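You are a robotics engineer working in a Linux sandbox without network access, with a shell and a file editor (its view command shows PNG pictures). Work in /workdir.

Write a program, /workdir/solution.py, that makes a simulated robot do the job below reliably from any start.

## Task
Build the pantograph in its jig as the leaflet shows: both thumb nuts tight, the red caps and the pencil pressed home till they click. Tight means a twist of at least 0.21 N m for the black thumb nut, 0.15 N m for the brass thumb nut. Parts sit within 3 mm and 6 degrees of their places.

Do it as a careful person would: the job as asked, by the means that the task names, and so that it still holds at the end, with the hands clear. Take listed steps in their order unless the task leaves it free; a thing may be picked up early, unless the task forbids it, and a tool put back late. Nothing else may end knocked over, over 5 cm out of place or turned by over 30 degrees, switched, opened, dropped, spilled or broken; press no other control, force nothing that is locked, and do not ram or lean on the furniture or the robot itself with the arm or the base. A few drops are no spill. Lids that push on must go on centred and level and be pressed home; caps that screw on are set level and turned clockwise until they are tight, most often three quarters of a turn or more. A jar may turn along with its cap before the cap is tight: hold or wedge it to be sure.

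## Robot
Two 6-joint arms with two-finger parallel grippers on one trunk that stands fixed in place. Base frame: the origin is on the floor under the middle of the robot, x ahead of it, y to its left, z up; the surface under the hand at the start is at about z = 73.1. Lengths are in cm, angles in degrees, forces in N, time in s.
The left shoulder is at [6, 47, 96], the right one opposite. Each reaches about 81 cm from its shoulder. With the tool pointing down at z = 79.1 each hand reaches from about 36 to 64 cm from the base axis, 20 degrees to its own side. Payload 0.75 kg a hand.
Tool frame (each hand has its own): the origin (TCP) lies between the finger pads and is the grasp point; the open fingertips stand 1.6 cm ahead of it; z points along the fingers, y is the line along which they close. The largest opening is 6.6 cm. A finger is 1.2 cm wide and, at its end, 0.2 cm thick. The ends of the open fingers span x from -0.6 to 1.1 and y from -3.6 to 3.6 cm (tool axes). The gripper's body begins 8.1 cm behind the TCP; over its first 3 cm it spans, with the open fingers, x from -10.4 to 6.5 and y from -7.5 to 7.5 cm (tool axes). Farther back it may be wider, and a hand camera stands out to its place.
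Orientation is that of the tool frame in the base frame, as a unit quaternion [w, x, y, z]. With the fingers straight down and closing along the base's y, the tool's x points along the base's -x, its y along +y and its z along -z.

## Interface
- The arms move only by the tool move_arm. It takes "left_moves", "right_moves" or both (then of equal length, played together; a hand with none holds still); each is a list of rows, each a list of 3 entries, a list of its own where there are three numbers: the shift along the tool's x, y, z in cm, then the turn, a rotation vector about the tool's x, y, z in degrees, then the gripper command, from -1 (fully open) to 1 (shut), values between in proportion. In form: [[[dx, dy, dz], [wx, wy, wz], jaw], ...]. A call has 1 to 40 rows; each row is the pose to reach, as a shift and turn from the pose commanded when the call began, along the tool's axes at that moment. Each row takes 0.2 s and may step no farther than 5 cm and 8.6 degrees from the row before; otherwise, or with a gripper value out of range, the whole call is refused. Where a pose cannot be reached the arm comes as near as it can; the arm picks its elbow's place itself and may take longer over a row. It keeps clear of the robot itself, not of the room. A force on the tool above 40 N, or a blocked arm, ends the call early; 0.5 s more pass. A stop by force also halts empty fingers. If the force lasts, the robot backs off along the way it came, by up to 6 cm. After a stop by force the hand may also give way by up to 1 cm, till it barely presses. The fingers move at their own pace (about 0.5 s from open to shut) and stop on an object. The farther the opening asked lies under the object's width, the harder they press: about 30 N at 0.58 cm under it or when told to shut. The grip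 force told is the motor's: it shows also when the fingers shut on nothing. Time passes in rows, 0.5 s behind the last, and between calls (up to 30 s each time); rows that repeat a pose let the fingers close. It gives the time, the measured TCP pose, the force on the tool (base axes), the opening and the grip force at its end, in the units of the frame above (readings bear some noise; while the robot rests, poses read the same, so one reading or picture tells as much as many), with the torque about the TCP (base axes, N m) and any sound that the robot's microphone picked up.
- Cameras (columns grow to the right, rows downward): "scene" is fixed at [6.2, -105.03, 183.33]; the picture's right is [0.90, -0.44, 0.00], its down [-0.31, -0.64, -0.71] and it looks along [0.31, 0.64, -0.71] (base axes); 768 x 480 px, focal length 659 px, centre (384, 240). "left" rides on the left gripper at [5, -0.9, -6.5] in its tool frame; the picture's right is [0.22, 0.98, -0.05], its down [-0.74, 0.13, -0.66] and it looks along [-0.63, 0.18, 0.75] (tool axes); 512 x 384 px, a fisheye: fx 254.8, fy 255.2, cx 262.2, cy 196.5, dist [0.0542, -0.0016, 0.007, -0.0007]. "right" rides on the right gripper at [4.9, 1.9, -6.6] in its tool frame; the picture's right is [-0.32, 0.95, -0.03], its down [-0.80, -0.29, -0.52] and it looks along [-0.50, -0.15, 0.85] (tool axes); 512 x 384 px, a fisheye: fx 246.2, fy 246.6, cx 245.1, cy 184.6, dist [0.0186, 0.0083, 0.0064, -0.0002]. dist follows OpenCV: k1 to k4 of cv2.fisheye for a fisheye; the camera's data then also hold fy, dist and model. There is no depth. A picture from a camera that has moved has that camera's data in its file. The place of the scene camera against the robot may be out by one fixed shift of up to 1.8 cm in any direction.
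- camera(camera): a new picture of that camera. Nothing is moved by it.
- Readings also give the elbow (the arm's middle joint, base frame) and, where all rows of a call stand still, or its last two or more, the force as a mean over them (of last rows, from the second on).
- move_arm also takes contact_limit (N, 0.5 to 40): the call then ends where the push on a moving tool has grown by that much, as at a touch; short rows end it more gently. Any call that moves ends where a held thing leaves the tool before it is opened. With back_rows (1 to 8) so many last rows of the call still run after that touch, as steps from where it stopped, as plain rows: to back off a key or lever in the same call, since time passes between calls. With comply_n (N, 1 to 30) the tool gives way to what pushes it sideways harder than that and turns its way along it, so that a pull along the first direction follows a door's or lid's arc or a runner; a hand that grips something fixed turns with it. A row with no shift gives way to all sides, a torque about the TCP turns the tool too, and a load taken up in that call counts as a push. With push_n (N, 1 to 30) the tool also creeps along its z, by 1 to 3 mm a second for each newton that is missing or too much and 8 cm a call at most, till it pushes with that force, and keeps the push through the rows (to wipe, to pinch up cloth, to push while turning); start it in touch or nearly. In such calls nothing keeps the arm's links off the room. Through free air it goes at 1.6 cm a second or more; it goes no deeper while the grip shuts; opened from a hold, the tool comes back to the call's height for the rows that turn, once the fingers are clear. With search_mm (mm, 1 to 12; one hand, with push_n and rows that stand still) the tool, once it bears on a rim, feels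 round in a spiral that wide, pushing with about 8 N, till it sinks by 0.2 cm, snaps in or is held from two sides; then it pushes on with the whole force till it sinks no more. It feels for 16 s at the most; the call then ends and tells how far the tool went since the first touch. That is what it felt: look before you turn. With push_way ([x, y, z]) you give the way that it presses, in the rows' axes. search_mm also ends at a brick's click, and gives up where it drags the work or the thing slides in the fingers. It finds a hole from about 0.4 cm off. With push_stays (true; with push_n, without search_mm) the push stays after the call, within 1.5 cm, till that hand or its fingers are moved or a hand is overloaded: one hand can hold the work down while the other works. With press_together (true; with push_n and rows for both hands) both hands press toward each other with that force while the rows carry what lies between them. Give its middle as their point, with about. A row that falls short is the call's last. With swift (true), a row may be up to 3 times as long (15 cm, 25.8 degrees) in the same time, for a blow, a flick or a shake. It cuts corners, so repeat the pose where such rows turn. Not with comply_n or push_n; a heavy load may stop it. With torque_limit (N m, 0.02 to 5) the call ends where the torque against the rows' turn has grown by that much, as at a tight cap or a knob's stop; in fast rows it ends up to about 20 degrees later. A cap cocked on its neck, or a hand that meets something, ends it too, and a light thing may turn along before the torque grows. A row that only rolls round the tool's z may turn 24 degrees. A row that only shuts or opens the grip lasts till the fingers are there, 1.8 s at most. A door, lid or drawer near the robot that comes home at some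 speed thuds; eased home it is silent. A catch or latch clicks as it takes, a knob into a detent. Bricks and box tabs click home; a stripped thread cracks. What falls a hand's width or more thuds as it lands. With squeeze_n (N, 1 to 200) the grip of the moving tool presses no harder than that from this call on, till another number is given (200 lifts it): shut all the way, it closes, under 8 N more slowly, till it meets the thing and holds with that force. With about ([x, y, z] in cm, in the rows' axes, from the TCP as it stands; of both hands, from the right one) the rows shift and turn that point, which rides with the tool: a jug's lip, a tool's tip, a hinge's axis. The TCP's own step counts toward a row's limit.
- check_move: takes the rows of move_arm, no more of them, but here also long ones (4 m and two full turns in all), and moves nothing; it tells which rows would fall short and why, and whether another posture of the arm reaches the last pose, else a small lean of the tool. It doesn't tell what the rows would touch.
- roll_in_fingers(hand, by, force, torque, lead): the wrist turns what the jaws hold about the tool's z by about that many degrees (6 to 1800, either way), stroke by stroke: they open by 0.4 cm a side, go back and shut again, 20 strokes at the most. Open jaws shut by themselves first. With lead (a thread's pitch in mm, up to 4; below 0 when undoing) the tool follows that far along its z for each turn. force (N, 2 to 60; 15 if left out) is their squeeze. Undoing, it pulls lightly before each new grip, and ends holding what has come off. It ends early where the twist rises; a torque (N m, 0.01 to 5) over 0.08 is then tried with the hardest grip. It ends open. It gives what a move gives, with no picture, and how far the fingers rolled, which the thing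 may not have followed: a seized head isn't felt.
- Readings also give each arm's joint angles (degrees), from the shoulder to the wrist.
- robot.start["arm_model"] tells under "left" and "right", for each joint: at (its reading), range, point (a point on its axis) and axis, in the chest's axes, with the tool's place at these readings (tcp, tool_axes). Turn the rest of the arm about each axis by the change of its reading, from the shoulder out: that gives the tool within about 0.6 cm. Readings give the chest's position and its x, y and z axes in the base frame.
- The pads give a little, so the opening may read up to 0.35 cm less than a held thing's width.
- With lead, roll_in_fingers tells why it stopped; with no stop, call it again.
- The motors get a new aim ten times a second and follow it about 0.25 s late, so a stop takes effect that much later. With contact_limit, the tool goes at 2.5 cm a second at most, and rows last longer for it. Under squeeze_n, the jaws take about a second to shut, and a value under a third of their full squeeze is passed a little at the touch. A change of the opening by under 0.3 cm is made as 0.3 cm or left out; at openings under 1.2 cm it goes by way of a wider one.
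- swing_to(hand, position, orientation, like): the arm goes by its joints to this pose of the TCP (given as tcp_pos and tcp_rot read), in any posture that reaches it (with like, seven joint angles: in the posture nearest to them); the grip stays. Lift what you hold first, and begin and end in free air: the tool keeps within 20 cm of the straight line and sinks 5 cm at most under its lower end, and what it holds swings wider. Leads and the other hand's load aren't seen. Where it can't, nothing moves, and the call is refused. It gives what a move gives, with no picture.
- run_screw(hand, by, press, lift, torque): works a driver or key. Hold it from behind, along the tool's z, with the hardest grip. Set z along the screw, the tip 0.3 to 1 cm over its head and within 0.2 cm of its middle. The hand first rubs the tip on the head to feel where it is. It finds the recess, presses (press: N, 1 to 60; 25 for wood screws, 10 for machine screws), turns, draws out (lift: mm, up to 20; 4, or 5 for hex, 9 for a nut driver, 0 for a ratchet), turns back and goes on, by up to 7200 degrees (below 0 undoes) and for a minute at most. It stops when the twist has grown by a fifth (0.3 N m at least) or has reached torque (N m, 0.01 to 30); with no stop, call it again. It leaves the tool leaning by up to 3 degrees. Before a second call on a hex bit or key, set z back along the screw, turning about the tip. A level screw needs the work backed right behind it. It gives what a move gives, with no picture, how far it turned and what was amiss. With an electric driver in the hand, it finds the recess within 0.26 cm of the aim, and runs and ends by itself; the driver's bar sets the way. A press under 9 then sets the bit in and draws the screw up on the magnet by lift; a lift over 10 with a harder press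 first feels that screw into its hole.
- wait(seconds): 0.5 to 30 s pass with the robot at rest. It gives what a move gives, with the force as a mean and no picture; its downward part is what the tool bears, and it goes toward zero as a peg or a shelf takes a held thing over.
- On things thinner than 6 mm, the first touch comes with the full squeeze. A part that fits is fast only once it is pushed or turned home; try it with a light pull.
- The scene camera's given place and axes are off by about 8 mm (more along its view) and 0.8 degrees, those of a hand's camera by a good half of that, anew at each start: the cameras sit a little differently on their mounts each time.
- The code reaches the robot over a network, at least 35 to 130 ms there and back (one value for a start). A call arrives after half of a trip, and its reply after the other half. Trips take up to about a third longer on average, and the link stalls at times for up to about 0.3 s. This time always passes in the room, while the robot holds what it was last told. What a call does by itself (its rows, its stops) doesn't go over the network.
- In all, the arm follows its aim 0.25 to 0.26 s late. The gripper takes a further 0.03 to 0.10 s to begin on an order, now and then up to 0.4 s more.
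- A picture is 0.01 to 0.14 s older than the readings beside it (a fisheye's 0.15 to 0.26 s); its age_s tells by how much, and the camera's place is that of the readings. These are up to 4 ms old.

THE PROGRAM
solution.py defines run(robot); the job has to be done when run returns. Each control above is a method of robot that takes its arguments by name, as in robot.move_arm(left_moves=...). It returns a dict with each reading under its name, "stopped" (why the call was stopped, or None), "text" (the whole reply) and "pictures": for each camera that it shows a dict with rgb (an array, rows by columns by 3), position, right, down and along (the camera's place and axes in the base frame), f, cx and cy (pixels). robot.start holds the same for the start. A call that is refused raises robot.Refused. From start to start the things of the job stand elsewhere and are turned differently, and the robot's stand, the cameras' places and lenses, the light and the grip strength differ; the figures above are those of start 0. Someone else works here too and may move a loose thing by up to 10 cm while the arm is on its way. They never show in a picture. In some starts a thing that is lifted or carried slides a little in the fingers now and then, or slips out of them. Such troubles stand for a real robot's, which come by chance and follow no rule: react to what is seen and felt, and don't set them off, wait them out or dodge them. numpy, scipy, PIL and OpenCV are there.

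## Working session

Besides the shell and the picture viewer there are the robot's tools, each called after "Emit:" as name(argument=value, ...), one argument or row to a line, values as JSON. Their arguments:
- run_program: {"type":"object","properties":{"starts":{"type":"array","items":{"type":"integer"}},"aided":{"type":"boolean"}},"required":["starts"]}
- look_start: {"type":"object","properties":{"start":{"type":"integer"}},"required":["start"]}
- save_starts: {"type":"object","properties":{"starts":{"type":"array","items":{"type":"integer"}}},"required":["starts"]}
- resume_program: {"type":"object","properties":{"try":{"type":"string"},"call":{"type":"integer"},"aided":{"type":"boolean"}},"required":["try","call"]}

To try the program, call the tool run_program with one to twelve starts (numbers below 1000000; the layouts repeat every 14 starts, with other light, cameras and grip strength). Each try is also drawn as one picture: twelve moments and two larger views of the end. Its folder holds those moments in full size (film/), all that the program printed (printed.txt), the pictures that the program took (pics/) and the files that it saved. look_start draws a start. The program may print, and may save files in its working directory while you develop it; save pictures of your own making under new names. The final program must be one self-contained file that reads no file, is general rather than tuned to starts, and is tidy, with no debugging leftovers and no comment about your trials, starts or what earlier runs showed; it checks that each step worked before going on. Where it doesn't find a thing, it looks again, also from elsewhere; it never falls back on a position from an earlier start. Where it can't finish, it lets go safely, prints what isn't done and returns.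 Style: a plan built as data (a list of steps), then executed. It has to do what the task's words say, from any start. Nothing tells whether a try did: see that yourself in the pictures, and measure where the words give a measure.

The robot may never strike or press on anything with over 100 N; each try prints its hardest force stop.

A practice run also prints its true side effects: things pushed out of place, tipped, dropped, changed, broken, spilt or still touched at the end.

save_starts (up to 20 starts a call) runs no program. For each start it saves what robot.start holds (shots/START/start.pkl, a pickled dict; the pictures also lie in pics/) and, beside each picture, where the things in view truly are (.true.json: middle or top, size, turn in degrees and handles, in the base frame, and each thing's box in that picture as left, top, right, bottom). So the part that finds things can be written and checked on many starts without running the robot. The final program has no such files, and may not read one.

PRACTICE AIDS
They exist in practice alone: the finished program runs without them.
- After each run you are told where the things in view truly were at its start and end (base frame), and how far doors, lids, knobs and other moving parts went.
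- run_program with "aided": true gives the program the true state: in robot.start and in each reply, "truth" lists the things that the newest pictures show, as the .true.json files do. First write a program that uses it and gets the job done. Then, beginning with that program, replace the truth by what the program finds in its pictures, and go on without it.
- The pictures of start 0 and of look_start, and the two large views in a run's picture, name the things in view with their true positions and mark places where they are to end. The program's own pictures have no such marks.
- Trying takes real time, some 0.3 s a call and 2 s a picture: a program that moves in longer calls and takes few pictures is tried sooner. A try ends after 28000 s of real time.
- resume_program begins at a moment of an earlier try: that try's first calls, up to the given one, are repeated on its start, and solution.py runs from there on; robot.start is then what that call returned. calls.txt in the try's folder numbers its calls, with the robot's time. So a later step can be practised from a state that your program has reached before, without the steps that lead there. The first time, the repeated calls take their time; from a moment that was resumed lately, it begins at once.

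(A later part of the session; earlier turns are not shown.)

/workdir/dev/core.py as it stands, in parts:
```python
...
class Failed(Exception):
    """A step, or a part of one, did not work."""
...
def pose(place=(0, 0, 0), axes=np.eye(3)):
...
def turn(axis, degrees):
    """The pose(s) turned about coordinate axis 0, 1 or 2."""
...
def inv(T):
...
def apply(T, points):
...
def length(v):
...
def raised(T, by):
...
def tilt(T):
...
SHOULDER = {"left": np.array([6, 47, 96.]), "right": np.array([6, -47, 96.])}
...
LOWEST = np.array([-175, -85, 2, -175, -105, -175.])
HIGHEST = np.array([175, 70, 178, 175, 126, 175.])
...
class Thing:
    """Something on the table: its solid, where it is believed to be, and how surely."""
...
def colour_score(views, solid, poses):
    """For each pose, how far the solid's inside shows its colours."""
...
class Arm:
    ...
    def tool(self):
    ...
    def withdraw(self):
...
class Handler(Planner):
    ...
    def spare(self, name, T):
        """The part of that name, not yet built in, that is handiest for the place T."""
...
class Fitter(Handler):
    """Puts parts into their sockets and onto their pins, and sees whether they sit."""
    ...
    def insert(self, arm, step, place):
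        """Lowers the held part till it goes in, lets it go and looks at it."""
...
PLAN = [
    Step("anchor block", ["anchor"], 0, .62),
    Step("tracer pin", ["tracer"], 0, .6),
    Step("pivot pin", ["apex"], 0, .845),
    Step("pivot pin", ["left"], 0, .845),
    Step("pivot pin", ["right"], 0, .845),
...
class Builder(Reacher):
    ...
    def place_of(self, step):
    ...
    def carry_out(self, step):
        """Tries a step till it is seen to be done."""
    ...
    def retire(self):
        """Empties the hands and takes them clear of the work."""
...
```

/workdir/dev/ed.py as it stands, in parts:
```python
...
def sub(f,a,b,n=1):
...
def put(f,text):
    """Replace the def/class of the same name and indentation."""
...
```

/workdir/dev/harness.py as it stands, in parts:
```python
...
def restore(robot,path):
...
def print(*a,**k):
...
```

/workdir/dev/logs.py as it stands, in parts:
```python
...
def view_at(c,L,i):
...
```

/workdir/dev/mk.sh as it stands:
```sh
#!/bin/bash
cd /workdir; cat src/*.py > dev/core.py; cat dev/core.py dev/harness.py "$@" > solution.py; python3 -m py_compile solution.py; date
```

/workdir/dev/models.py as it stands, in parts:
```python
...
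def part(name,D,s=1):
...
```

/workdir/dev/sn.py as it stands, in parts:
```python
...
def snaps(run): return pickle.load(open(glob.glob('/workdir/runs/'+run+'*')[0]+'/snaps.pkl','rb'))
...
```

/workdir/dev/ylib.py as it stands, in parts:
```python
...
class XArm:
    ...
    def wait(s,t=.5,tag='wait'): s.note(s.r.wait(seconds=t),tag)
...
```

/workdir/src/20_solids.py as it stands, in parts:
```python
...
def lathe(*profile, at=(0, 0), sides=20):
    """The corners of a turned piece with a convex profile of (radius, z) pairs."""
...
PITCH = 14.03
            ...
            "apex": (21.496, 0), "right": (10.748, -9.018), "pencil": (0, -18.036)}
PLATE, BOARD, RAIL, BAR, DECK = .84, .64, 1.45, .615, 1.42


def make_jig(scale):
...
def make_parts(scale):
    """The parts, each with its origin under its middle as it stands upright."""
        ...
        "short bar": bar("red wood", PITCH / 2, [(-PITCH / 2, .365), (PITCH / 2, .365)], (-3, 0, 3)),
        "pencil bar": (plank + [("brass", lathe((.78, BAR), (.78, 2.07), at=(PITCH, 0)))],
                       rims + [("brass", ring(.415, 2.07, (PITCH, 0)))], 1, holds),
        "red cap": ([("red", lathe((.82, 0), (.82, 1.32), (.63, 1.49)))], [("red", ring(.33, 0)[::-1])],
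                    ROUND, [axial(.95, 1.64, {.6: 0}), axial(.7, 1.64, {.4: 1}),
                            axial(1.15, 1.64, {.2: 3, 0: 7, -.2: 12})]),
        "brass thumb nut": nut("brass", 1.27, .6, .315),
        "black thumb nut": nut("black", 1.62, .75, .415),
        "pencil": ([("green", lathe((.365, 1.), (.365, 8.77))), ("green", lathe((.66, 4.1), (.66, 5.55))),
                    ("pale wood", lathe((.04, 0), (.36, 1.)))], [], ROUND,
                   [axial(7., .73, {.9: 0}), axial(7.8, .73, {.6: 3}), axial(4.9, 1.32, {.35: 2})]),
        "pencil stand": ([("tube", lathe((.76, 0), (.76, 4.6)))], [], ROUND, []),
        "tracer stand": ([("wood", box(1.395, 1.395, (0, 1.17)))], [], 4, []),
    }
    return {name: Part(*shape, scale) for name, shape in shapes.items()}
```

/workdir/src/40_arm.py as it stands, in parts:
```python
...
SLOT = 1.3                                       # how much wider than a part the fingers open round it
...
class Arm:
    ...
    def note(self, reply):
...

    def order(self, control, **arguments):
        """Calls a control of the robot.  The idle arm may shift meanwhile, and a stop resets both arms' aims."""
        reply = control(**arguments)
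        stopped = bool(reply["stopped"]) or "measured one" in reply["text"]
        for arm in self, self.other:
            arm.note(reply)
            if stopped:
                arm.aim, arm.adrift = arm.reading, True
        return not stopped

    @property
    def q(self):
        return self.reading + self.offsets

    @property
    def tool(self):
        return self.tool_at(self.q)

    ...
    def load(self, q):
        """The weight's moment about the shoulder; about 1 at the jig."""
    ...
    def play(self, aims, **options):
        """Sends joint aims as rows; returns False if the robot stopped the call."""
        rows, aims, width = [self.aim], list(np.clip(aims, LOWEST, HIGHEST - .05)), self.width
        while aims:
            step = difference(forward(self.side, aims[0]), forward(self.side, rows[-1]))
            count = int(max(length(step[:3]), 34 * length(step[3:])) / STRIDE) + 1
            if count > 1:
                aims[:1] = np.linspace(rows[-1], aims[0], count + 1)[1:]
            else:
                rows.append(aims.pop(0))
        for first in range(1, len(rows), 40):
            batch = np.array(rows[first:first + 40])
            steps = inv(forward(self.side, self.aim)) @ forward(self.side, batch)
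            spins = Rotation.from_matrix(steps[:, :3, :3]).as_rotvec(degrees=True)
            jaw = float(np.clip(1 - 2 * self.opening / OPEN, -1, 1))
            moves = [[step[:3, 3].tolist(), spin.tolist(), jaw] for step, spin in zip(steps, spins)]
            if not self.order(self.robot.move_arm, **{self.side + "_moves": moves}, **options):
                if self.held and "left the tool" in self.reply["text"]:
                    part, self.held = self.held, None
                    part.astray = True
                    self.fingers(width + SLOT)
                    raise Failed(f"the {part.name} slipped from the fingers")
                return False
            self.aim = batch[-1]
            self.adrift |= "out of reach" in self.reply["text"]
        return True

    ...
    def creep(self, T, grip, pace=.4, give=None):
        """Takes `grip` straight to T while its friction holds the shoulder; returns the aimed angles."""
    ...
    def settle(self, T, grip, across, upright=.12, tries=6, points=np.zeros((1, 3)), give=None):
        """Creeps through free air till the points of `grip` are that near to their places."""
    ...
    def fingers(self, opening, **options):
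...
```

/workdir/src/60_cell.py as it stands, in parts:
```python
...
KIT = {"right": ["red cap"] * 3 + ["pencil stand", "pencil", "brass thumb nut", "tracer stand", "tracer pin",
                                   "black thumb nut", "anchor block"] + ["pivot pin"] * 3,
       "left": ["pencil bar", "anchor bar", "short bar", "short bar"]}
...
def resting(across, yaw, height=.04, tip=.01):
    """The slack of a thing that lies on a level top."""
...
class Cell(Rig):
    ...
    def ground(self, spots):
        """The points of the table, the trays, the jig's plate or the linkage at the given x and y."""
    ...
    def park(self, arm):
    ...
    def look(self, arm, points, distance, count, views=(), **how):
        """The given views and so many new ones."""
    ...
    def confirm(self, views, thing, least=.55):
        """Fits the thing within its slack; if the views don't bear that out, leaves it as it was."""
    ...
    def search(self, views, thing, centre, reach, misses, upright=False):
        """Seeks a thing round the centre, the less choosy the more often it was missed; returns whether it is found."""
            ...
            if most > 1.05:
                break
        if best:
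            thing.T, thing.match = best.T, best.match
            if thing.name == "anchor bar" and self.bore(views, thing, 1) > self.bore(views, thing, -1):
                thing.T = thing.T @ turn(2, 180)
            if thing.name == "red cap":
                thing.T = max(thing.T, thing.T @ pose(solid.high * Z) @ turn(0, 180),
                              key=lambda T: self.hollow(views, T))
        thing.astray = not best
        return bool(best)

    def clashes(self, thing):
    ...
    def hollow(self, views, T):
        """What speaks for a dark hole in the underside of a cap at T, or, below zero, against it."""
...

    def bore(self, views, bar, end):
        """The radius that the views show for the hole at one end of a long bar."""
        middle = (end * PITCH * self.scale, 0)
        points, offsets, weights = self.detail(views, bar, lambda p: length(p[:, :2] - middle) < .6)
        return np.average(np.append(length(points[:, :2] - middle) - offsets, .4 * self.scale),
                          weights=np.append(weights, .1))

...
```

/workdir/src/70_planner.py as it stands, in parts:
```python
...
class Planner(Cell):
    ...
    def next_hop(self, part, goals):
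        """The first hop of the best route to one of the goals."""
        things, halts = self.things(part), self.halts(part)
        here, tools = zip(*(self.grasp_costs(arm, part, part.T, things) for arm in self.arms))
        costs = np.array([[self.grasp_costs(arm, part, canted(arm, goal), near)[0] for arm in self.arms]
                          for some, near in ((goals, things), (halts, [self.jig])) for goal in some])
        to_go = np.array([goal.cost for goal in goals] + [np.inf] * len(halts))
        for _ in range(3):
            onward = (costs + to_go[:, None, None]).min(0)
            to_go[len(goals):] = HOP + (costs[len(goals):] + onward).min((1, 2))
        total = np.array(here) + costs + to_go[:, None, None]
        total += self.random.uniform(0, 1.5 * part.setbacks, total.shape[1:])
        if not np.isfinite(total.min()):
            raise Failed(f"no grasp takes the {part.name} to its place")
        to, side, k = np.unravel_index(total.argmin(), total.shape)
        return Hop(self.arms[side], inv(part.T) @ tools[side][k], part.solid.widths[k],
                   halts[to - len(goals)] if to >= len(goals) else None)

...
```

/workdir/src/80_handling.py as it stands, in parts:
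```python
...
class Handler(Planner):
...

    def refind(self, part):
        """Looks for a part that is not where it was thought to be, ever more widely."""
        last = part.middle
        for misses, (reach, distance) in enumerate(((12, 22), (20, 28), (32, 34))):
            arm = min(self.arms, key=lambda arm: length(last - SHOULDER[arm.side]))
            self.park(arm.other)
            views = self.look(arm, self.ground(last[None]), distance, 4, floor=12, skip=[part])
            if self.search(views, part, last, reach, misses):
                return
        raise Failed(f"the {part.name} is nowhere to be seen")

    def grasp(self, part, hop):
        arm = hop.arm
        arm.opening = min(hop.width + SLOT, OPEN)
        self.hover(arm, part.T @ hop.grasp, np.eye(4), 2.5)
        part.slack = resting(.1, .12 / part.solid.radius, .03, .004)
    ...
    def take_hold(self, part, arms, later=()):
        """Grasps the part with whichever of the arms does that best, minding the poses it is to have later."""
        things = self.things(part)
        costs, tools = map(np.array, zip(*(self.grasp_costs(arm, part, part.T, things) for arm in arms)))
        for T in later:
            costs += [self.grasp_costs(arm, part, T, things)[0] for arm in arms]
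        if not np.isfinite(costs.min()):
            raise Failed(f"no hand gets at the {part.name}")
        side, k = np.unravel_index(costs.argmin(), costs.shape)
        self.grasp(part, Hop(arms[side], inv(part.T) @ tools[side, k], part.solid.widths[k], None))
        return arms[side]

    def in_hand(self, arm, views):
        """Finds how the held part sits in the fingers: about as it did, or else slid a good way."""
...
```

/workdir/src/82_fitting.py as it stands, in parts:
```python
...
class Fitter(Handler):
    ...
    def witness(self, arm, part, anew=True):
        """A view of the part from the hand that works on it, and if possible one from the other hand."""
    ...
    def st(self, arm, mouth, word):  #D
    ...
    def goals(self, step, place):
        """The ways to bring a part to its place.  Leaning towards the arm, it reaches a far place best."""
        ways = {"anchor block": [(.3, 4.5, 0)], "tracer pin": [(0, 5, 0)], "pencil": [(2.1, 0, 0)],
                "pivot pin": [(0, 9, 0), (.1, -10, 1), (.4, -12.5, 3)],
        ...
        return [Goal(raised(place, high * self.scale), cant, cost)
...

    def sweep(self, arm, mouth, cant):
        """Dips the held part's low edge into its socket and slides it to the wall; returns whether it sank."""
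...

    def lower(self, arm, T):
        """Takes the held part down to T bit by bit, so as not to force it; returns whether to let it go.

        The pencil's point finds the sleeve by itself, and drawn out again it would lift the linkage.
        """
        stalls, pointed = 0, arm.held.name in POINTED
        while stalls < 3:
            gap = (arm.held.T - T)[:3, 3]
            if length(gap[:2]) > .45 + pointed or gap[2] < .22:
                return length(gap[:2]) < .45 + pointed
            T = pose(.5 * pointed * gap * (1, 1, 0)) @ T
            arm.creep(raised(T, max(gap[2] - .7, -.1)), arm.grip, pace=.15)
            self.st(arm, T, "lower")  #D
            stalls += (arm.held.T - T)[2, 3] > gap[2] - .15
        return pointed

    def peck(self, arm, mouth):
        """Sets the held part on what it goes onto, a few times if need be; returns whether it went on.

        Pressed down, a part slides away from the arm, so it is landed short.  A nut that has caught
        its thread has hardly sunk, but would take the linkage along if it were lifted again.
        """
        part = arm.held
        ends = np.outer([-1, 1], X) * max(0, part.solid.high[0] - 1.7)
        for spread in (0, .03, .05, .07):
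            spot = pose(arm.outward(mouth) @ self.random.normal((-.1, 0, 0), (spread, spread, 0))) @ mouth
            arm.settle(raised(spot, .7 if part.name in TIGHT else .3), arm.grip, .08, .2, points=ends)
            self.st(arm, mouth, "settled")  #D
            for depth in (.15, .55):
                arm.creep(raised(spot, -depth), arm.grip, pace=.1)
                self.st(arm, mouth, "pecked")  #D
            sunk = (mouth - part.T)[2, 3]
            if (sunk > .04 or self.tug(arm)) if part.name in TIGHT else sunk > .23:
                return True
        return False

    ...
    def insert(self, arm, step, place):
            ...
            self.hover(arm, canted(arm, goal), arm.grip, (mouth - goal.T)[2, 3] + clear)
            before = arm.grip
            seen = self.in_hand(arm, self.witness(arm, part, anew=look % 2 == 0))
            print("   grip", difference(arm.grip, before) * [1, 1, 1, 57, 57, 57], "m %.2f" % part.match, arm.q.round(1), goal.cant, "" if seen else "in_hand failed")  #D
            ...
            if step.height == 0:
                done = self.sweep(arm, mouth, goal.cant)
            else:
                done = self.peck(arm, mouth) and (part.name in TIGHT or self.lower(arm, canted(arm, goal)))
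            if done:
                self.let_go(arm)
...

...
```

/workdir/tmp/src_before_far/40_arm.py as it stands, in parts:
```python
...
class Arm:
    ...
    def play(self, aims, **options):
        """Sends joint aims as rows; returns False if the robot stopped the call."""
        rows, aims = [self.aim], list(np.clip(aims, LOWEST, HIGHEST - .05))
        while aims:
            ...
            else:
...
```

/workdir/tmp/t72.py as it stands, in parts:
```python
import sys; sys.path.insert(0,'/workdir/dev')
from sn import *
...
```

```bash
cd /workdir && cp -r src tmp/src_071 && cat > tmp/e.py <<'EOF'
import sys; sys.path.insert(0,'/workdir/dev')
from ed import *
sub('src/20_solids.py','''lathe((.365, 1.), (.365, 8.77))), ("green", lathe((.66, 4.1), (.66, 5.55))),
                    ("pale wood", lathe((.04, 0), (.36, 1.)))]''','''lathe((.365, 1.32), (.365, 8.77))), ("green", lathe((.66, 4.03), (.66, 5.51))),
                    ("pale wood", lathe((.04, 0), (.32, 1.32)))]''')
put('src/40_arm.py','''
    def order(self, control, **arguments):
        """Calls a control of the robot.  The idle arm may shift meanwhile, and a stop resets both arms' aims."""
        reply, widths = control(**arguments), {arm: arm.width for arm in (self, self.other)}
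        stopped = bool(reply["stopped"]) or "measured one" in reply["text"]
        for arm in widths:
            arm.note(reply)
            if stopped:
                arm.aim, arm.adrift = arm.reading, True
        for arm, width in widths.items():
            if arm.held and f"({arm.side} hand): the held thing left the tool" in reply["text"]:
                part, arm.held = arm.held, None
                part.astray = True
                arm.fingers(width + SLOT)
                raise Failed(f"the {part.name} slipped from the fingers")
        return not stopped
''')
sub('src/40_arm.py','''                if self.held and "left the tool" in self.reply["text"]:
                    part, self.held = self.held, None
                    part.astray = True
                    self.fingers(width + SLOT)
                    raise Failed(f"the {part.name} slipped from the fingers")
                return False''','''                return False''')
sub('src/40_arm.py',"rows, aims, width = [self.aim], list(np.clip(aims, LOWEST, HIGHEST - .05)), self.width","rows, aims = [self.aim], list(np.clip(aims, LOWEST, HIGHEST - .05))")
EOF
python3 tmp/e.py; python3 - <<'EOF'
import pickle,glob,re
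# widths around slip-outs
for f in sorted(glob.glob('/workdir/runs/0[67]*/trace.txt')):
    t=open(f).read()
    for m in re.finditer(r'\[(\d+)\] \w+: stopped in row \d+ \((\w+) hand\): the held thing left',t):
        L=pickle.load(open(f.replace('trace.txt','log.pkl'),'rb')); i=int(m[1])
        print(f.split('/')[-2],i,m[2],[L[j][2].get(m[2]+'_grip_width') for j in range(i-2,i+3)])
EOF
```

```text
060_start2 8 left [1.78, 1.78, 0.0, 3.11, 3.11]
060_start2 27 left [1.78, 1.78, 0.0, 3.11, 3.11]
060_start2 975 right [2.34, 1.99, 0.0, 3.71, 3.71]
060_start2 1116 right [3.67, 2.31, 0.0, 0.0, 3.71]
060_start2 1162 right [3.71, 2.31, 0.0, 0.0, 3.71]
060_start2 1307 right [2.27, 0.24, 0.0, 3.71, 3.71]
060_start2 1347 right [3.67, 2.27, 0.0, 0.0, 3.71]
060_start2 1400 right [2.27, 2.03, 0.0, 3.71, 3.71]
060_start2 1476 right [2.31, 0.0, 0.0, 3.71, 3.71]
060_start2 1486 right [2.27, 0.8, 0.0, 3.71, 3.71]
060_start2 1620 right [3.74, 2.34, 0.0, 0.0, 3.71]
060_start2 1633 right [2.34, 0.0, 0.0, 3.71, 3.71]
060_start2 1643 right [2.34, 1.36, 0.0, 3.71, 3.71]
060_start2 1694 right [2.34, 1.71, 0.0, 3.71, 3.71]
060_start2 1752 right [2.34, 1.71, 0.0, 3.71, 3.71]
060_start2 1951 right [3.71, 2.27, 0.0, 0.0, 3.71]
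060_start2 2029 right [3.74, 2.31, 0.0, 0.0, 3.71]
060_start2 2192 right [3.67, 2.27, 0.0, 0.0, 3.71]
060_start2 2385 right [2.27, 1.57, 0.0, 3.71, 3.71]
060_start2 2415 right [2.27, 1.36, 0.0, 3.71, 3.71]
060_start2 2555 right [2.27, 1.47, 0.0, 3.71, 3.71]
060_start2 2566 right [2.27, 0.0, 0.0, 3.71, 3.71]
060_start2 2642 right [2.31, 0.0, 0.0, 3.71, 3.71]
061_start19 242 left [1.8, 1.8, 0.0, 3.09, 3.09]
061_start30 375 right [1.76, 1.76, 0.0, 3.11, 3.11]
062_start64 304 left [1.76, 1.76, 0.0, 3.1, 3.1]
062_start64 325 left [1.76, 1.76, 0.0, 3.1, 3.1]
063_start75 330 left [1.84, 1.84, 0.0, 3.1, 3.1]
063_start76 232 left [1.87, 1.87, 0.0, 3.19, 3.19]
071_start81 341 right [1.79, 1.79, 0.0, 3.11, 3.11]
071_start81 465 left [3.02, 1.74, 0.0, 3.0, 3.0]
071_start85 319 left [1.95, 1.95, 0.0, 0.0, 0.0]
071_start86 362 left [1.8, 1.8, 0.0, 3.1, 3.1]
071_start89 86 right [3.17, 3.17, 0.0, 4.49, 4.49]
071_start89 370 right [3.08, 1.79, 0.0, 3.09, 3.09]
```

```bash
cd /workdir && cat > tmp/e.py <<'EOF'
import sys; sys.path.insert(0,'/workdir/dev')
from ed import *
sub('src/40_arm.py','''if arm.held and f"({arm.side} hand): the held thing left the tool" in reply["text"]:''','''if arm.held and (arm.width < .1 or f"({arm.side} hand): the held thing left the tool" in reply["text"]):''')
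sub('src/70_planner.py','''            raise Failed(f"no grasp takes''','''            part.astray = True
            raise Failed(f"no grasp takes''')
sub('src/80_handling.py','''            raise Failed(f"no hand gets''','''            part.astray = True
            raise Failed(f"no hand gets''')
put('src/80_handling.py','''
    def refind(self, part):
        """Looks for a part that is not where it was thought to be: near by, on its tray, and ever more widely."""
        last, tray = part.middle, self.trays.get("left" if part.name in KIT["left"] else "right")
        rounds = [(last, 12, 22, 0), (last, 20, 28, 1), (last, 32, 34, 2)]
        if tray and length(tray.middle - last) > 15:
            rounds.insert(2, (tray.middle, 22, 28, 1))
        for centre, reach, distance, misses in rounds:
            arm = min(self.arms, key=lambda arm: length(centre - SHOULDER[arm.side]))
            self.park(arm.other)
            views = self.look(arm, self.ground(centre[None]), distance, 4, floor=12, skip=[part])
            if self.search(views, part, centre, reach, misses):
                return
        raise Failed(f"the {part.name} is nowhere to be seen")
''')
sub('src/60_cell.py','''                              key=lambda T: self.hollow(views, T))
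''','''                              key=lambda T: self.hollow(views, T))
            if thing.name == "pencil" and tilt(thing.T) > 30:
                thing.T = self.right_way_round(views, thing)
''')
sub('src/60_cell.py','''    def bore(self, views, bar, end):''','''    def right_way_round(self, views, pencil):
        """The pencil's pose, or the one turned end for end about its collar if the views show that better."""
        twin = Thing(pencil.name, pencil.solid, pencil.T @ pose(2 * COLLAR * self.scale * Z) @ turn(0, 180))
        twin.slack = resting(.15, .04, .15, .04)
        if not self.confirm(views, twin, .35):
            return pencil.T
        print("   twin", pencil.match, twin.match, *[colour_score(views, t.solid, t.T) for t in (pencil, twin)])  #D
        return max(pencil, twin, key=lambda thing: thing.match + colour_score(views, thing.solid, thing.T)).T

    def bore(self, views, bar, end):''')
sub('src/20_solids.py','''PLATE, BOARD, RAIL, BAR, DECK = .84, .64, 1.45, .615, 1.42
''','''PLATE, BOARD, RAIL, BAR, DECK = .84, .64, 1.45, .615, 1.42
COLLAR = 4.77                            # from the pencil's point to the middle of its collar
''')
sub('src/20_solids.py','''        "pencil": ([("green", lathe((.365, 1.32), (.365, 8.77))), ("green", lathe((.66, 4.03), (.66, 5.51))),
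                    ("pale wood"''','''        "pencil": ([("green", lathe((.365, 1.32), (.365, 8.77))),
                    ("green", lathe((.66, COLLAR - .74), (.66, COLLAR + .74))),
                    ("pale wood"''')
put('src/82_fitting.py','''
    def lower(self, arm, T):
        """Takes the held part down to T bit by bit, so as not to force it; returns whether it got there."""
        stalls = 0
        while stalls < 3:
            gap = (arm.held.T - T)[:3, 3]
            if length(gap[:2]) > .45 or gap[2] < .22:
                return length(gap[:2]) < .45
            arm.creep(raised(T, max(gap[2] - .7, -.1)), arm.grip, pace=.15)
            self.st(arm, T, "lower")  #D
            stalls += (arm.held.T - T)[2, 3] > gap[2] - .15
        return False

    def feed(self, arm, mouth, T, views):
        """Lowers the pencil into its sleeve as the views show it; returns whether to let it go.

        Where the edge of its shank catches on the rim it is stirred; drawn out, it would lift the linkage.
        """
        pencil, bar = arm.held, next(part for part in self.parts if part.name == "pencil bar")
        bar.slack = resting(.08, .006)
        self.confirm(views, bar, .45)
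        aside = pose((apply(bar.T, PITCH * self.scale * X) - T[:3, 3]) * (1, 1, 0))
        T, stalls = aside @ T, 0
        arm.settle(raised(aside @ mouth, .3), arm.grip, .08, .2)
        self.st(arm, T, "settled %.2f %s" % (bar.match, aside[:2, 3]))  #D
        if length((pencil.T - T)[:2, 3]) > .2:
            arm.adrift = True
            return False
        while stalls < 8 and (high := (pencil.T - T)[2, 3]) > .1:
            stir = pose(min(.12 * stalls**.5, .25) * turn(2, 137 * stalls)[:3, 0])
            arm.creep(raised(stir @ T, max(high - .6, -.2)), arm.grip, pace=.12)
            self.st(arm, T, "lower")  #D
            stalls += (pencil.T - T)[2, 3] > high - .15
        return True
''')
sub('src/82_fitting.py','''            before = arm.grip
            seen = self.in_hand(arm, self.witness(arm, part, anew=look % 2 == 0))''','''            before, views = arm.grip, self.witness(arm, part, anew=look % 2 == 0)
            seen = self.in_hand(arm, views)''')
sub('src/82_fitting.py','''                done = self.sweep(arm, mouth, goal.cant)
''','''                done = self.sweep(arm, mouth, goal.cant)
            elif part.name == "pencil":
                done = self.feed(arm, mouth, goal.T, views)
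''')
EOF
python3 tmp/e.py; dev/mk.sh dev/x9.py; cat > tmp/t73.py <<'EOF'
import sys; sys.path.insert(0,'/workdir/dev')
from sn import *
np.set_printoptions(precision=2,suppress=True)
for run,cell,calls in [('071_start89',981,(1050,1052,1054,1056)),('071_start89',981,(995,997,999,1001))]:
    n,c,L=load(run,'cell_%04d.pkl'%cell); S=make_parts(c.scale)
    for p in c.parts: p.solid=S[p.name]
    print([(i,L[i][0]) for i in calls])
    vs=[view_at(c,L,i) for i in calls]; p=[p for p in c.parts if p.name=='pencil'][0]
    centre=c.place_of(PLAN[14])[:3,3] if calls[0]>1020 else p.middle
    print(c.search(vs,p,centre,12,0),p.match,p.T[:3,3],p.T[:3,2])
EOF
cd dev; python3 ../tmp/t73.py
```

```text
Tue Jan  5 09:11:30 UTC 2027
[(1050, 'camera'), (1052, 'camera'), (1054, 'camera'), (1056, 'camera')]
   twin 0.6477791243812119 0.5716374652895733 0.7525688360402862 0.661366711701259
True 0.6477791243812119 [ 45.85 -20.4   74.  ] [-0.91  0.4  -0.12]
[(995, 'camera'), (997, 'camera'), (999, 'camera'), (1001, 'camera')]
   twin 0.7708115657063613 0.6190274938338564 0.8046189207890126 0.6754362373015481
True 0.7708115657063613 [27.64 -1.37 73.24] [ 0.34  0.94 -0.01]
```

```bash
cd /workdir && cat > dev/x40.py <<'EOF'
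SEED=1; OFF=(0,0)
def main(robot):
    robot.start=robot.wait(seconds=.5)
    c=restore(robot,'071_start89/cell_0981.pkl'); c.call0=1023; S=make_parts(c.scale); c.random=np.random.default_rng(SEED)
    for p in c.parts: p.solid=S[p.name]
    l,r=c.arms; pen=c.spare('pencil',c.jig.T)
    for a in c.arms: a.note(robot.start); a.aim,a.adrift=a.reading,True
    s=pickle.load(open('/workdir/runs/071_start89/snaps.pkl','rb'))[105]
    r.opening=0; r.held,r.grip=pen,inv(r.tool)@s['T']; pen.T=s['T']; pen.astray=False
    st=PLAN[14]; place=c.place_of(st)
    feed=Fitter.feed; tries=[(0,0),(.15,0),(-.15,0),(0,.15),(0,-.15),(.1,.1)]
    def trial(self,arm,mouth,T,views):
        off=tries.pop(0); g=arm.grip; arm.grip=inv(arm.tool)@pose((*off,0))@arm.tool@g; print('TRY',off)
        ok=feed(self,arm,mouth,T,views); arm.grip=g
        if tries:
            arm.creep(raised(arm.tool@g,2.3),g,pace=.15); return False
        return ok
    Fitter.feed=trial
    c.insert(r,st,place)
    Fitter.feed=feed
    c.carry_out(st); c.retire()
EOF
dev/mk.sh dev/x40.py
```

```text
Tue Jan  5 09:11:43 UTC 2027
```

Emit:
resume_program(
  try="071_start89",
  call=1023,
  aided=true,
)

```text
start 89: the program ran to its end; ended at 2290 s after 113 calls; force stops 0; side effects: none; picture: runs/072_start89/film.png
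truly, at the start (base frame, cm): anchor block middle [63.4, -32.1, 74.6], turned 23.0 degrees; tracer pin middle [57.6, -41.7, 74.9], turned 0.0 degrees; pivot pin middle [46.9, -28.0, 74.9], turned -27.0 degrees; pivot pin middle [48.9, -34.7, 74.9], turned 133.0 degrees; pivot pin middle [48.4, -40.5, 74.9], turned -147.0 degrees; anchor bar middle [46.7, 41.0, 74.2], turned 21.0 degrees; pencil bar middle [46.4, 36.6, 74.9], turned -160.0 degrees; short bar middle [42.2, 28.9, 74.2], turned -160.0 degrees; short bar middle [43.3, 23.6, 74.2], turned -149.0 degrees; black thumb nut middle [63.5, -38.7, 73.9], turned -85.0 degrees; brass thumb nut middle [56.6, -38.3, 73.9], turned 110.0 degrees; pivot cap middle [51.4, -27.9, 73.8], turned 17.0 degrees; pivot cap middle [52.8, -33.6, 73.8], turned -42.0 degrees; pivot cap middle [52.9, -42.0, 73.8], turned 163.0 degrees; green pencil middle [64.2, -42.1, 77.8], turned 177.0 degrees; parts board middle [56.0, -35.6, 75.0], turned -93.0 degrees
truly, at the end (base frame, cm): anchor block middle [45.3, 16.4, 74.9], turned 92.0 degrees; tracer pin middle [46.1, -1.2, 75.2], turned 1.0 degrees; anchor bar middle [56.2, 8.1, 75.1], turned -37.0 degrees; pencil bar middle [57.0, -9.4, 76.5], turned -138.0 degrees; short bar middle [51.1, 3.5, 75.7], turned 43.0 degrees; short bar middle [51.5, -5.3, 75.1], turned 143.0 degrees; black thumb nut middle [45.3, 16.4, 76.2], turned 157.0 degrees; brass thumb nut middle [46.1, -1.2, 76.8], turned 164.0 degrees; pivot cap middle [67.0, -0.2, 76.8], turned -25.0 degrees; pivot cap middle [56.1, 8.1, 76.8], turned 78.0 degrees; pivot cap middle [56.9, -9.4, 76.8], turned -163.0 degrees; green pencil middle [46.9, -18.5, 77.8], turned 155.0 degrees; parts board middle [49.1,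 33.5, 73.2], turned -76.0 degrees; parts board middle [56.0, -35.6, 75.0], turned -93.0 degrees
```

```bash
cd /workdir; cut -c1-110 runs/072_start89/trace.txt
```

```text
  grip [0.01 0.02 -0.06 0.15 1.19 0.42] m 0.72 [16. 51. 65.5 47.4 89.9 -117.7] 0
TRY (0, 0)
  settled 0.82 [-0.1 0.06] [-0.09 0.06 2.2] [0.9 2.5 0.1] [3. -1. -2.]
  lower [-0.01 0.01 1.52] [0.6 1.4 -0.1] [8. -2. -2.]
  lower [0.06 -0.05 1.] [0.1 0.3 0.] [6. -3. -1.]
  lower [-0.06 -0.01 0.48] [0.1 -0.1 -0.4] [3. -3. 4.]
  lower [0.12 0.02 -0.07] [-0.5 -1.2 -0.3] [7. -4. -1.]
  grip [-0.01 0. -0.02 0.42 0.15 0.58] m 0.72 [15.8 51.5 64.8 48.4 90.2 -117.9] 0
TRY (0.15, 0)
  settled 0.81 [-0.04 0.05] [0.03 -0.01 2.03] [0.6 3.2 0.] [9. -4. -2.]
  lower [-0.02 -0.11 1.38] [0.3 2. 0.2] [7. -3. -1.]
  lower [-0.02 -0.08 0.58] [0.1 1.1 -0.4] [6. -4. 1.]
  lower [-0.05 -0.01 -0.23] [-0.3 -0.4 -0.1] [9. -4. -2.]
  grip [0.11 0.04 0. 0.24 0.41 0.59] m 0.73 [50.9 60.2 48. -44.2 104.6 121.6] 0
TRY (-0.15, 0)
  settled 0.87 [-0.07 0.03] [0.19 0.08 2.05] [-0.5 1.3 0.1] [10. 3. -2.]
  grip [0.02 0.01 0.02 -0.64 0.36 -0.26] m 0.68 [53.1 52.3 64.7 -49.1 91.2 117.8] 0
TRY (0, 0.15)
  settled 0.72 [-0.07 0.01] [0.03 0.07 2.01] [-0.6 2.9 0.1] [7. 3. -0.]
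  lower [0.04 0.07 1.46] [-0.3 1.9 -0.2] [7. 3. -0.]
  lower [0.07 0.16 0.94] [-0.1 0.9 -0.2] [7. 2. -0.]
  lower [0.25 0.12 0.62] [0.3 0.2 -0.] [6. 3. -0.]
  lower [0.15 0.09 0.42] [-0.3 -0.4 0.4] [9. 4. 4.]
  lower [0.22 0.07 0.39] [-0.1 -0.9 0.3] [5. 4. 7.]
  lower [0.21 0.05 0.36] [0.1 -1.8 0.1] [9. 5. 5.]
  lower [0.19 -0.02 0.31] [0.1 -2.1 0.4] [9. 5. 6.]
  lower [0.29 -0.03 0.35] [0.3 -2.8 0.3] [8. 5. 6.]
  lower [0.3 -0.04 0.36] [0.4 -3.1 0.1] [8. 3. 5.]
  lower [0.31 -0.07 0.35] [0.5 -3.3 0.4] [9. 5. 7.]
  lower [0.34 -0.05 0.36] [0.7 -4.2 0.] [8. 2. 6.]
  lower [0.2 -0.06 0.33] [0.8 -4.2 0.4] [-0. 0. 4.]
  grip [-0.01 -0.01 0.01 0.55 0.08 0.72] m 0.71 [53.1 52.5 64. -49.4 92.2 117.4] 0
TRY (0, -0.15)
  settled 0.80 [0.01 -0.1] [-0.03 -0.02 2.16] [-1.3 3.4 -0.2] [-7. -2. -0.]
  lower [-0.03 -0.02 1.5] [-0.9 2.9 0.2] [7. 2. -2.]
  lower [0.02 0.04 1.04] [-0.6 2. 0.1] [7. 3. -0.]
  lower [-0.12 -0.07 0.26] [-0.4 1.1 0.1] [8. 3. -2.]
  lower [0. 0.01 -0.26] [0.1 -0. 0.2] [7. 3. -1.]
  grip [-0.01 -0.01 0. -0.42 -0.11 -0.47] m 0.70 [53.1 52.9 63.7 -49.4 91.9 117.4] 0
TRY (0.1, 0.1)
  settled 0.81 [-0.02 0.06] [-0.04 0.06 2.] [-0.9 3.4 -0.] [9. 3. -1.]
  lower [0.02 0.08 1.38] [-0.5 2.5 0.] [6. 2. -0.]
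  lower [0.02 0.07 0.73] [-0.2 1.7 0.2] [8. 3. -1.]
  lower [0.08 0.1 0.17] [0.1 0.3 -0.1] [7. 2. -1.]
  lower [-0.05 0.05 -0.41] [0.2 -0.2 0.1] [9. 3. -2.]
  seated True 0.66 132 [-0.1 -0.01 -0.04 -0.28 -0.33 0.06]
  picked right w 0.61/0.71 m 0.78 lean 0 [-0. 0.07 5.86] [-0. 0. 5.94]
  touch left [-38. 56.3 53.1 0.1 48.3 -0.1] [0.11 -0.02 0.16]
  F5 0.0 0.0 [-0.04 -0.02 -0.08] [9. -1. 10.]
  F10 0.6 0.0 [-0.07 0. -0.08] [2. -0. 11.]
  F14 1.6 0.0 [-0.13 -0.01 -0.1] [3. -0. 14.]
  F18 3.6 0.0 [-0.02 0.01 -0.2] [2. 1. 18.]
  F22 3.9 0.0 [-0.12 -0. -0.47] [2. 0. 20.]
  [103] move_arm: None ['heard: snap']
  F26 5.7 0.0 [-0.14 0.02 -0.65] [3. 0. 21.]
  seated True 0.72 58 [0.01 0.19 -0.03 -0.5 0.33 -0.11]
cpu 4 calls 113
```

```bash
cd /workdir
cat > tmp/e.py <<'EOF'
import sys; sys.path.insert(0,'/workdir/dev')
from ed import *
put('src/82_fitting.py','''
    def feed(self, arm, mouth, T, views):
        """Leads the pencil's point into the sleeve as the views show it; returns whether its shank followed."""
        bar = next(part for part in self.parts if part.name == "pencil bar")
        bar.slack = resting(.08, .006)
        self.confirm(views, bar, .45)
        aside = pose((apply(bar.T, PITCH * self.scale * X) - T[:3, 3]) * (1, 1, 0))
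        mouth, T = aside @ mouth, aside @ T
        arm.settle(raised(mouth, .3), arm.grip, .08, .2)
        self.st(arm, T, "over %.2f %s" % (bar.match, aside[:2, 3]))  #D
        if length((arm.held.T - T)[:2, 3]) > .22 or not self.peck(arm, raised(mouth, -1.48 * self.scale)):
            arm.withdraw()
            return False
        self.lower(arm, T)
        return True
''')
sub('src/82_fitting.py','"pencil": [(2.1, 0, 0)]','"pencil": [(1.75, 0, 0)]')
EOF
python3 tmp/e.py; dev/mk.sh dev/x40.py
```

```text
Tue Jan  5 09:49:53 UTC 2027
```

Emit:
resume_program(
  try="071_start89",
  call=1023,
  aided=true,
)

```text
start 89: the program ran to its end; ended at 2480 s after 214 calls; force stops 0; side effects: none; picture: runs/073_start89/film.png
truly, at the start (base frame, cm): anchor block middle [63.4, -32.1, 74.6], turned 23.0 degrees; tracer pin middle [57.6, -41.7, 74.9], turned 0.0 degrees; pivot pin middle [46.9, -28.0, 74.9], turned -27.0 degrees; pivot pin middle [48.9, -34.7, 74.9], turned 133.0 degrees; pivot pin middle [48.4, -40.5, 74.9], turned -147.0 degrees; anchor bar middle [46.7, 41.0, 74.2], turned 21.0 degrees; pencil bar middle [46.4, 36.6, 74.9], turned -160.0 degrees; short bar middle [42.2, 28.9, 74.2], turned -160.0 degrees; short bar middle [43.3, 23.6, 74.2], turned -149.0 degrees; black thumb nut middle [63.5, -38.7, 73.9], turned -85.0 degrees; brass thumb nut middle [56.6, -38.3, 73.9], turned 110.0 degrees; pivot cap middle [51.4, -27.9, 73.8], turned 17.0 degrees; pivot cap middle [52.8, -33.6, 73.8], turned -42.0 degrees; pivot cap middle [52.9, -42.0, 73.8], turned 163.0 degrees; green pencil middle [64.2, -42.1, 77.8], turned 177.0 degrees; parts board middle [56.0, -35.6, 75.0], turned -93.0 degrees
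truly, at the end (base frame, cm): anchor block middle [46.2, 16.3, 75.5], turned 91.0 degrees; tracer pin middle [46.5, -1.0, 75.7], turned -1.0 degrees; pivot pin middle [56.9, 7.7, 76.0], turned -109.0 degrees; pivot pin middle [56.9, -9.6, 75.7], turned -117.0 degrees; anchor bar middle [56.9, 7.7, 75.9], turned -38.0 degrees; pencil bar middle [57.0, -9.7, 76.9], turned -139.0 degrees; short bar middle [51.7, 3.4, 76.4], turned 40.0 degrees; short bar middle [51.7, -5.4, 75.6], turned 140.0 degrees; black thumb nut middle [46.2, 16.3, 76.8], turned 156.0 degrees; brass thumb nut middle [46.5, -1.1, 77.3], turned 162.0 degrees; pivot cap middle [67.4, -0.8, 77.8], turned -28.0 degrees; pivot cap middle [56.9, 7.7, 77.6], turned 80.0 degrees; pivot cap middle [56.9, -9.7, 77.2], turned -163.0 degrees; green pencil middle [46.7, -18.6, 77.7], turned 5.0 degrees; parts board middle [49.1, 33.5, 73.2], turned -76.0 degrees; parts board middle [56.0, -35.6, 75.0], turned -93.0 degrees
   TROUBLE ['pencil'] the pencil does not sit as it should
   TROUBLE ['pencil'] the pencil does not sit as it should
```

```bash
cd /workdir; cut -c1-110 runs/073_start89/trace.txt | grep -v "grip\|settled"
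```

```text
TRY (0, 0)
  over 0.81 [-0.1 0.06] [-0.01 -0.05 2.37] [1. 3.2 -0.1] [8. -3. -2.]
  pecked [0.05 -0.08 0.04] [0. 0.4 0.1] [7. -3. -1.]
  pecked [-0.03 -0.14 -0.47] [-0.4 -0. -0.] [8. -3. -1.]
  lower [0.02 -0.12 -0.08] [-0.7 -0.7 0.] [8. -4. -2.]
TRY (0.15, 0)
  over 0.82 [-0. -0.04] [0. -0.08 2.27] [1.1 3.7 -0.3] [7. -4. -2.]
  pecked [-0.35 0.13 -0.22] [0.8 1.7 -0.4] [7. -4. 3.]
  pecked [-0.36 0.06 -0.72] [0.3 0.5 0.] [7. -3. -2.]
TRY (-0.15, 0)
  over 0.79 [-0.35 -0.17] [0.01 -0.08 2.29] [0.7 3.3 -0.2] [11. -3. -1.]
  pecked [-0.22 0.11 -0.41] [0.6 1.6 -0.1] [11. -4. -2.]
  pecked [-0.08 0.1 -0.42] [0.6 1.3 -0.2] [-6. 2. -0.]
  lower [0.2 -0.01 0.03] [-0.1 0.4 -0.3] [11. -3. -2.]
TRY (0, 0.15)
  over 0.21 [-0.35 -0.17] [0.06 -0.01 2.39] [-0.9 3.5 0.1] [-7. -3. -1.]
  pecked [-0.12 -0.03 -0.04] [-0.7 1.8 -0.] [8. 4. 5.]
  pecked [-0.11 -0.06 -0.6] [-0.5 1.2 -0.1] [10. 3. 2.]
TRY (0, -0.15)
  over 0.10 [-0.35 -0.17] [-0.02 0.04 2.4] [-1.1 3.5 -0.2] [6. 2. -0.]
  pecked [-0.04 -0.03 -0.05] [-0.5 0.9 0.] [7. 4. 2.]
  pecked [-0.22 -0. -0.51] [-0.4 0.5 0.] [3. 3. 4.]
TRY (0.1, 0.1)
  over 0.16 [-0.35 -0.17] [-0.06 -0. 2.4] [-1.2 4.2 -0.2] [10. 3. -1.]
  pecked [-0.23 -0.05 -0.25] [-0.8 3. 0.1] [6. 3. -1.]
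  pecked [-0.26 -0.11 -0.58] [-0.8 2.6 -0.] [8. 3. -2.]
  seated False 0.16 146 [0. 0. 0.1 0. 0. 0.]
  twin 0.6852611615683409 0.5589791278521901 0.793267898876082 0.6971688998933558
  picked right w 1.14/1.29 m 0.69 lean 70 [-0.36 0.02 4.75] [-0.32 0. 4.66]
  over 0.51 [0.25 0.13] [0.05 -0.04 2.59] [0.9 3. 0.3] [-6. 4. 1.]
  pecked [-0.21 0.03 -0.31] [-0.3 -0.4 -0.3] [4. -1. -3.]
  pecked [-0.11 -0.04 -0.55] [-0.9 -1.6 -0.] [8. -4. -3.]
  seated True 0.65 139 [0.18 0.09 0.49 0.2 -1.03 -0.85]
  TROUBLE ['pencil'] the pencil does not sit as it should
  seated True 0.65 205 [0.18 0.07 0.53 -0.13 -1.25 0.05]
  picked right w 0.62/0.71 m 0.69 lean 0 [-0.01 0.03 5.8] [-0. -0. 5.94]
  over 0.78 [0.15 0.12] [0.01 -0.01 2.43] [-0.1 1.5 0.] [-4. -1. -2.]
  pecked [-0.01 0.06 -0.02] [0.1 0. -0.1] [7. 1. 1.]
  pecked [-0.08 0.03 -0.6] [0.1 -0.4 -0.1] [7. -1. 1.]
  seated True 0.68 158 [0.15 0.12 0.5 0.19 -1.21 -0.71]
  TROUBLE ['pencil'] the pencil does not sit as it should
  seated True 0.68 247 [0.15 0.11 0.53 0.17 -1.23 -0.02]
  picked right w 0.62/0.71 m 0.80 lean 15 [0.09 -0.16 5.89] [0.12 -0.19 5.97]
  over 0.80 [0.15 0.05] [0.04 0.05 2.52] [0.1 2.8 -0.2] [-2. 0. -2.]
  pecked [-0.09 0.03 -0.08] [0.1 0.5 -0.] [5. -0. 0.]
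  pecked [-0.19 0.04 -0.57] [0. -0.1 0.] [7. -0. 0.]
  seated True 0.71 141 [0.12 0.14 -0.1 1.8 -1.54 -0.3]
  picked right w 0.62/0.71 m 0.73 lean 0 [-0.04 0.07 5.77] [-0. 0. 5.94]
  touch left [-37.9 54.4 56.5 0.3 44.5 -0.1] [0.28 0.1 0.74]
  F5 0.0 0.0 [-0.03 -0.01 -0.02] [8. -2. 13.]
  F10 0.5 0.0 [-0.03 -0. -0.05] [9. -1. 16.]
  F14 0.9 0.0 [-0.06 0.01 -0.11] [4. -0. 17.]
  F18 1.9 -0.0 [-0.18 0.02 -0.21] [-2. -0. 18.]
  F22 4.5 -0.0 [-0.19 0.06 -0.58] [-5. -0. 19.]
  F26 7.4 -0.1 [-0.11 0.06 -0.62] [-2. 1. 23.]
  [202] move_arm: None ['heard: snap']
  F29 8.0 -0.1 [-0.06 0.04 -0.65] [-4. -1. 26.]
  seated True 0.76 48 [-0.04 0.19 -0.15 1.28 -1.27 0.1]
cpu 14 calls 214
```

```bash
cd /workdir
for s in 80 81 82 83 84 86 87 88; do echo $s; grep TROUBLE runs/071_start$s/printed.txt; done; sed -n '/ anchor bar .\x27anchor/,/short bar .\x27tracer/p' runs/071_start81/trace.txt | cut -c1-130 | grep -v "lower\|settled" | head -70; sed -n '/ pencil bar .\x27apex/,/red cap .\x27apex/p' runs/071_start87/trace.txt | cut -c1-130 | head -8
```

```text
80
   TROUBLE ['anchor'] the anchor block is not where it was
81
   TROUBLE ['anchor', 'apex'] the fingers missed the anchor bar
   TROUBLE ['anchor', 'apex'] the fingers missed the anchor bar
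   TROUBLE ['anchor', 'apex'] the anchor bar does not go in
   TROUBLE ['anchor', 'apex'] the anchor bar slipped from the fingers
   TROUBLE ['apex', 'pencil'] the pencil bar slipped from the fingers
   TROUBLE ['pencil'] the pencil does not sit as it should
82
   TROUBLE ['left'] the red cap is not where it was
83
84
86
   TROUBLE ['apex', 'pencil'] the pencil bar slipped from the fingers
87
   TROUBLE ['apex', 'pencil'] the fingers missed the pencil bar
   TROUBLE ['pencil'] the pencil does not sit as it should
88
193 anchor bar ['anchor', 'apex']
  TROUBLE ['anchor', 'apex'] the fingers missed the anchor bar
  TROUBLE ['anchor', 'apex'] the fingers missed the anchor bar
  picked left w 1.79/1.85 m 0.87 lean 29 [0.13 0. -0.44] [0.26 -0. -0.16]
  grip [0.12 0.01 0.05 -0.39 0.01 -0.15] m 0.79 [-40.8 61. 44.3 -2.6 50.2 5.4] 0
  pecked [-0.24 -0.03 -0.58] [-0.1 3. 0.] [10. 0. -2.]
  pecked [-0.13 0.04 -0.65] [0. 2.6 0.1] [11. -0. -2.]
  grip [0.03 -0.03 -0. 0.25 4.93 -0.13] m 0.76 [-40.5 61.2 44.1 -3.2 50.4 6.] 0
  grip [-0.05 0.02 -0.02 -0.02 0.06 -0.08] m 0.76 [-40.6 58.4 50.3 -4.3 43.7 7.1] 0
  pecked [-0.18 0.05 -0.4] [0. 4.7 0.1] [12. 1. -2.]
  pecked [-0.18 0.04 -0.5] [0.1 4.5 0.1] [-3. -0. -2.]
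  grip [0.02 -0.03 -0.03 0.43 3.24 0.23] m 0.78 [-40.6 58.4 50. -3.8 43.8 6.4] 0
  pecked [-0.2 0.03 -0.37] [-0. 7.8 0.2] [9. 0. -2.]
  pecked [-0.16 0.08 -0.79] [0.1 7. 0.3] [13. 1. -1.]
  grip [-0.01 0.02 -0.04 0.25 1.69 -0.13] m 0.74 [-40.5 57. 53.5 -4. 40. 6.4] 0
  pecked [-0. -0. -0.09] [-0.1 6.4 0.2] [10. -0. -2.]
  pecked [-0.09 0.02 -0.55] [-0.1 5.9 0.2] [11. -0. -3.]
  grip [-0. -0.01 -0.05 0.03 -2.73 -0.] m 0.77 [-40.6 56.8 54.3 -3.7 38.7 6.3] 0
  pecked [-0.22 -0.08 -0.48] [-0.2 3.5 -0.1] [10. -0. -2.]
  pecked [-0.29 0.01 -0.83] [0. 3.1 -0.1] [10. -1. -2.]
  TROUBLE ['anchor', 'apex'] the anchor bar does not go in
  picked right w 1.79/1.85 m 0.88 lean 4 [-0.04 0. 0.4] [-0.01 -0. 0.4]
  [341] move_arm: stopped in row 8 (right hand): the held thing left the tool; the commanded pose is now the measured one ['heard:
  TROUBLE ['anchor', 'apex'] the anchor bar slipped from the fingers
  picked left w 1.79/1.85 m 0.90 lean 4 [0.15 0. 0.1] [-0.01 -0. 0.4]
  picked left w 1.71/1.85 m 0.88 lean 20 [-2.87 0. 0.5] [-2.85 -0. 0.39]
  grip [0.19 -0.03 -0.06 -0.1 0.3 0.04] m 0.83 [-40.6 59.4 43.3 -2.1 61.4 5.] 0
  pecked [-0.1 0.01 -0.16] [-0. 2.1 0.] [9. 0. -0.]
  pecked [-0.12 0.04 -0.41] [-0. 2. 0.1] [11. 0. -0.]
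  seated True 0.88 203 [0.02 0.03 0.1 0.22 -0.04 0.14]
397 short bar ['tracer', 'right']
319 pencil bar ['apex', 'pencil']
  picked left w 1.80/1.88 m 0.92 lean 0 [-0.01 0. 0.41] [0. -0. 0.41]
  TROUBLE ['apex', 'pencil'] the fingers missed the pencil bar
  picked right w 1.75/1.88 m 0.87 lean 15 [2.92 -0.01 0.51] [2.9 0. 0.4]
  grip [0.04 0.02 -0.09 -0.53 0.04 -0.1] m 0.80 [39.8 65.3 31.4 1.9 70.6 -6.4] 0
  settled [-0.04 0.12 0.42] [0.1 1.1 -0.1] [-13. 0. 0.]
  pecked [-0.14 0.03 -0.36] [-0.1 0.9 -0.] [9. -0. -1.]
  pecked [-0.02 0.03 -0.54] [-0.2 0.5 0.] [12. 1. -1.]
```

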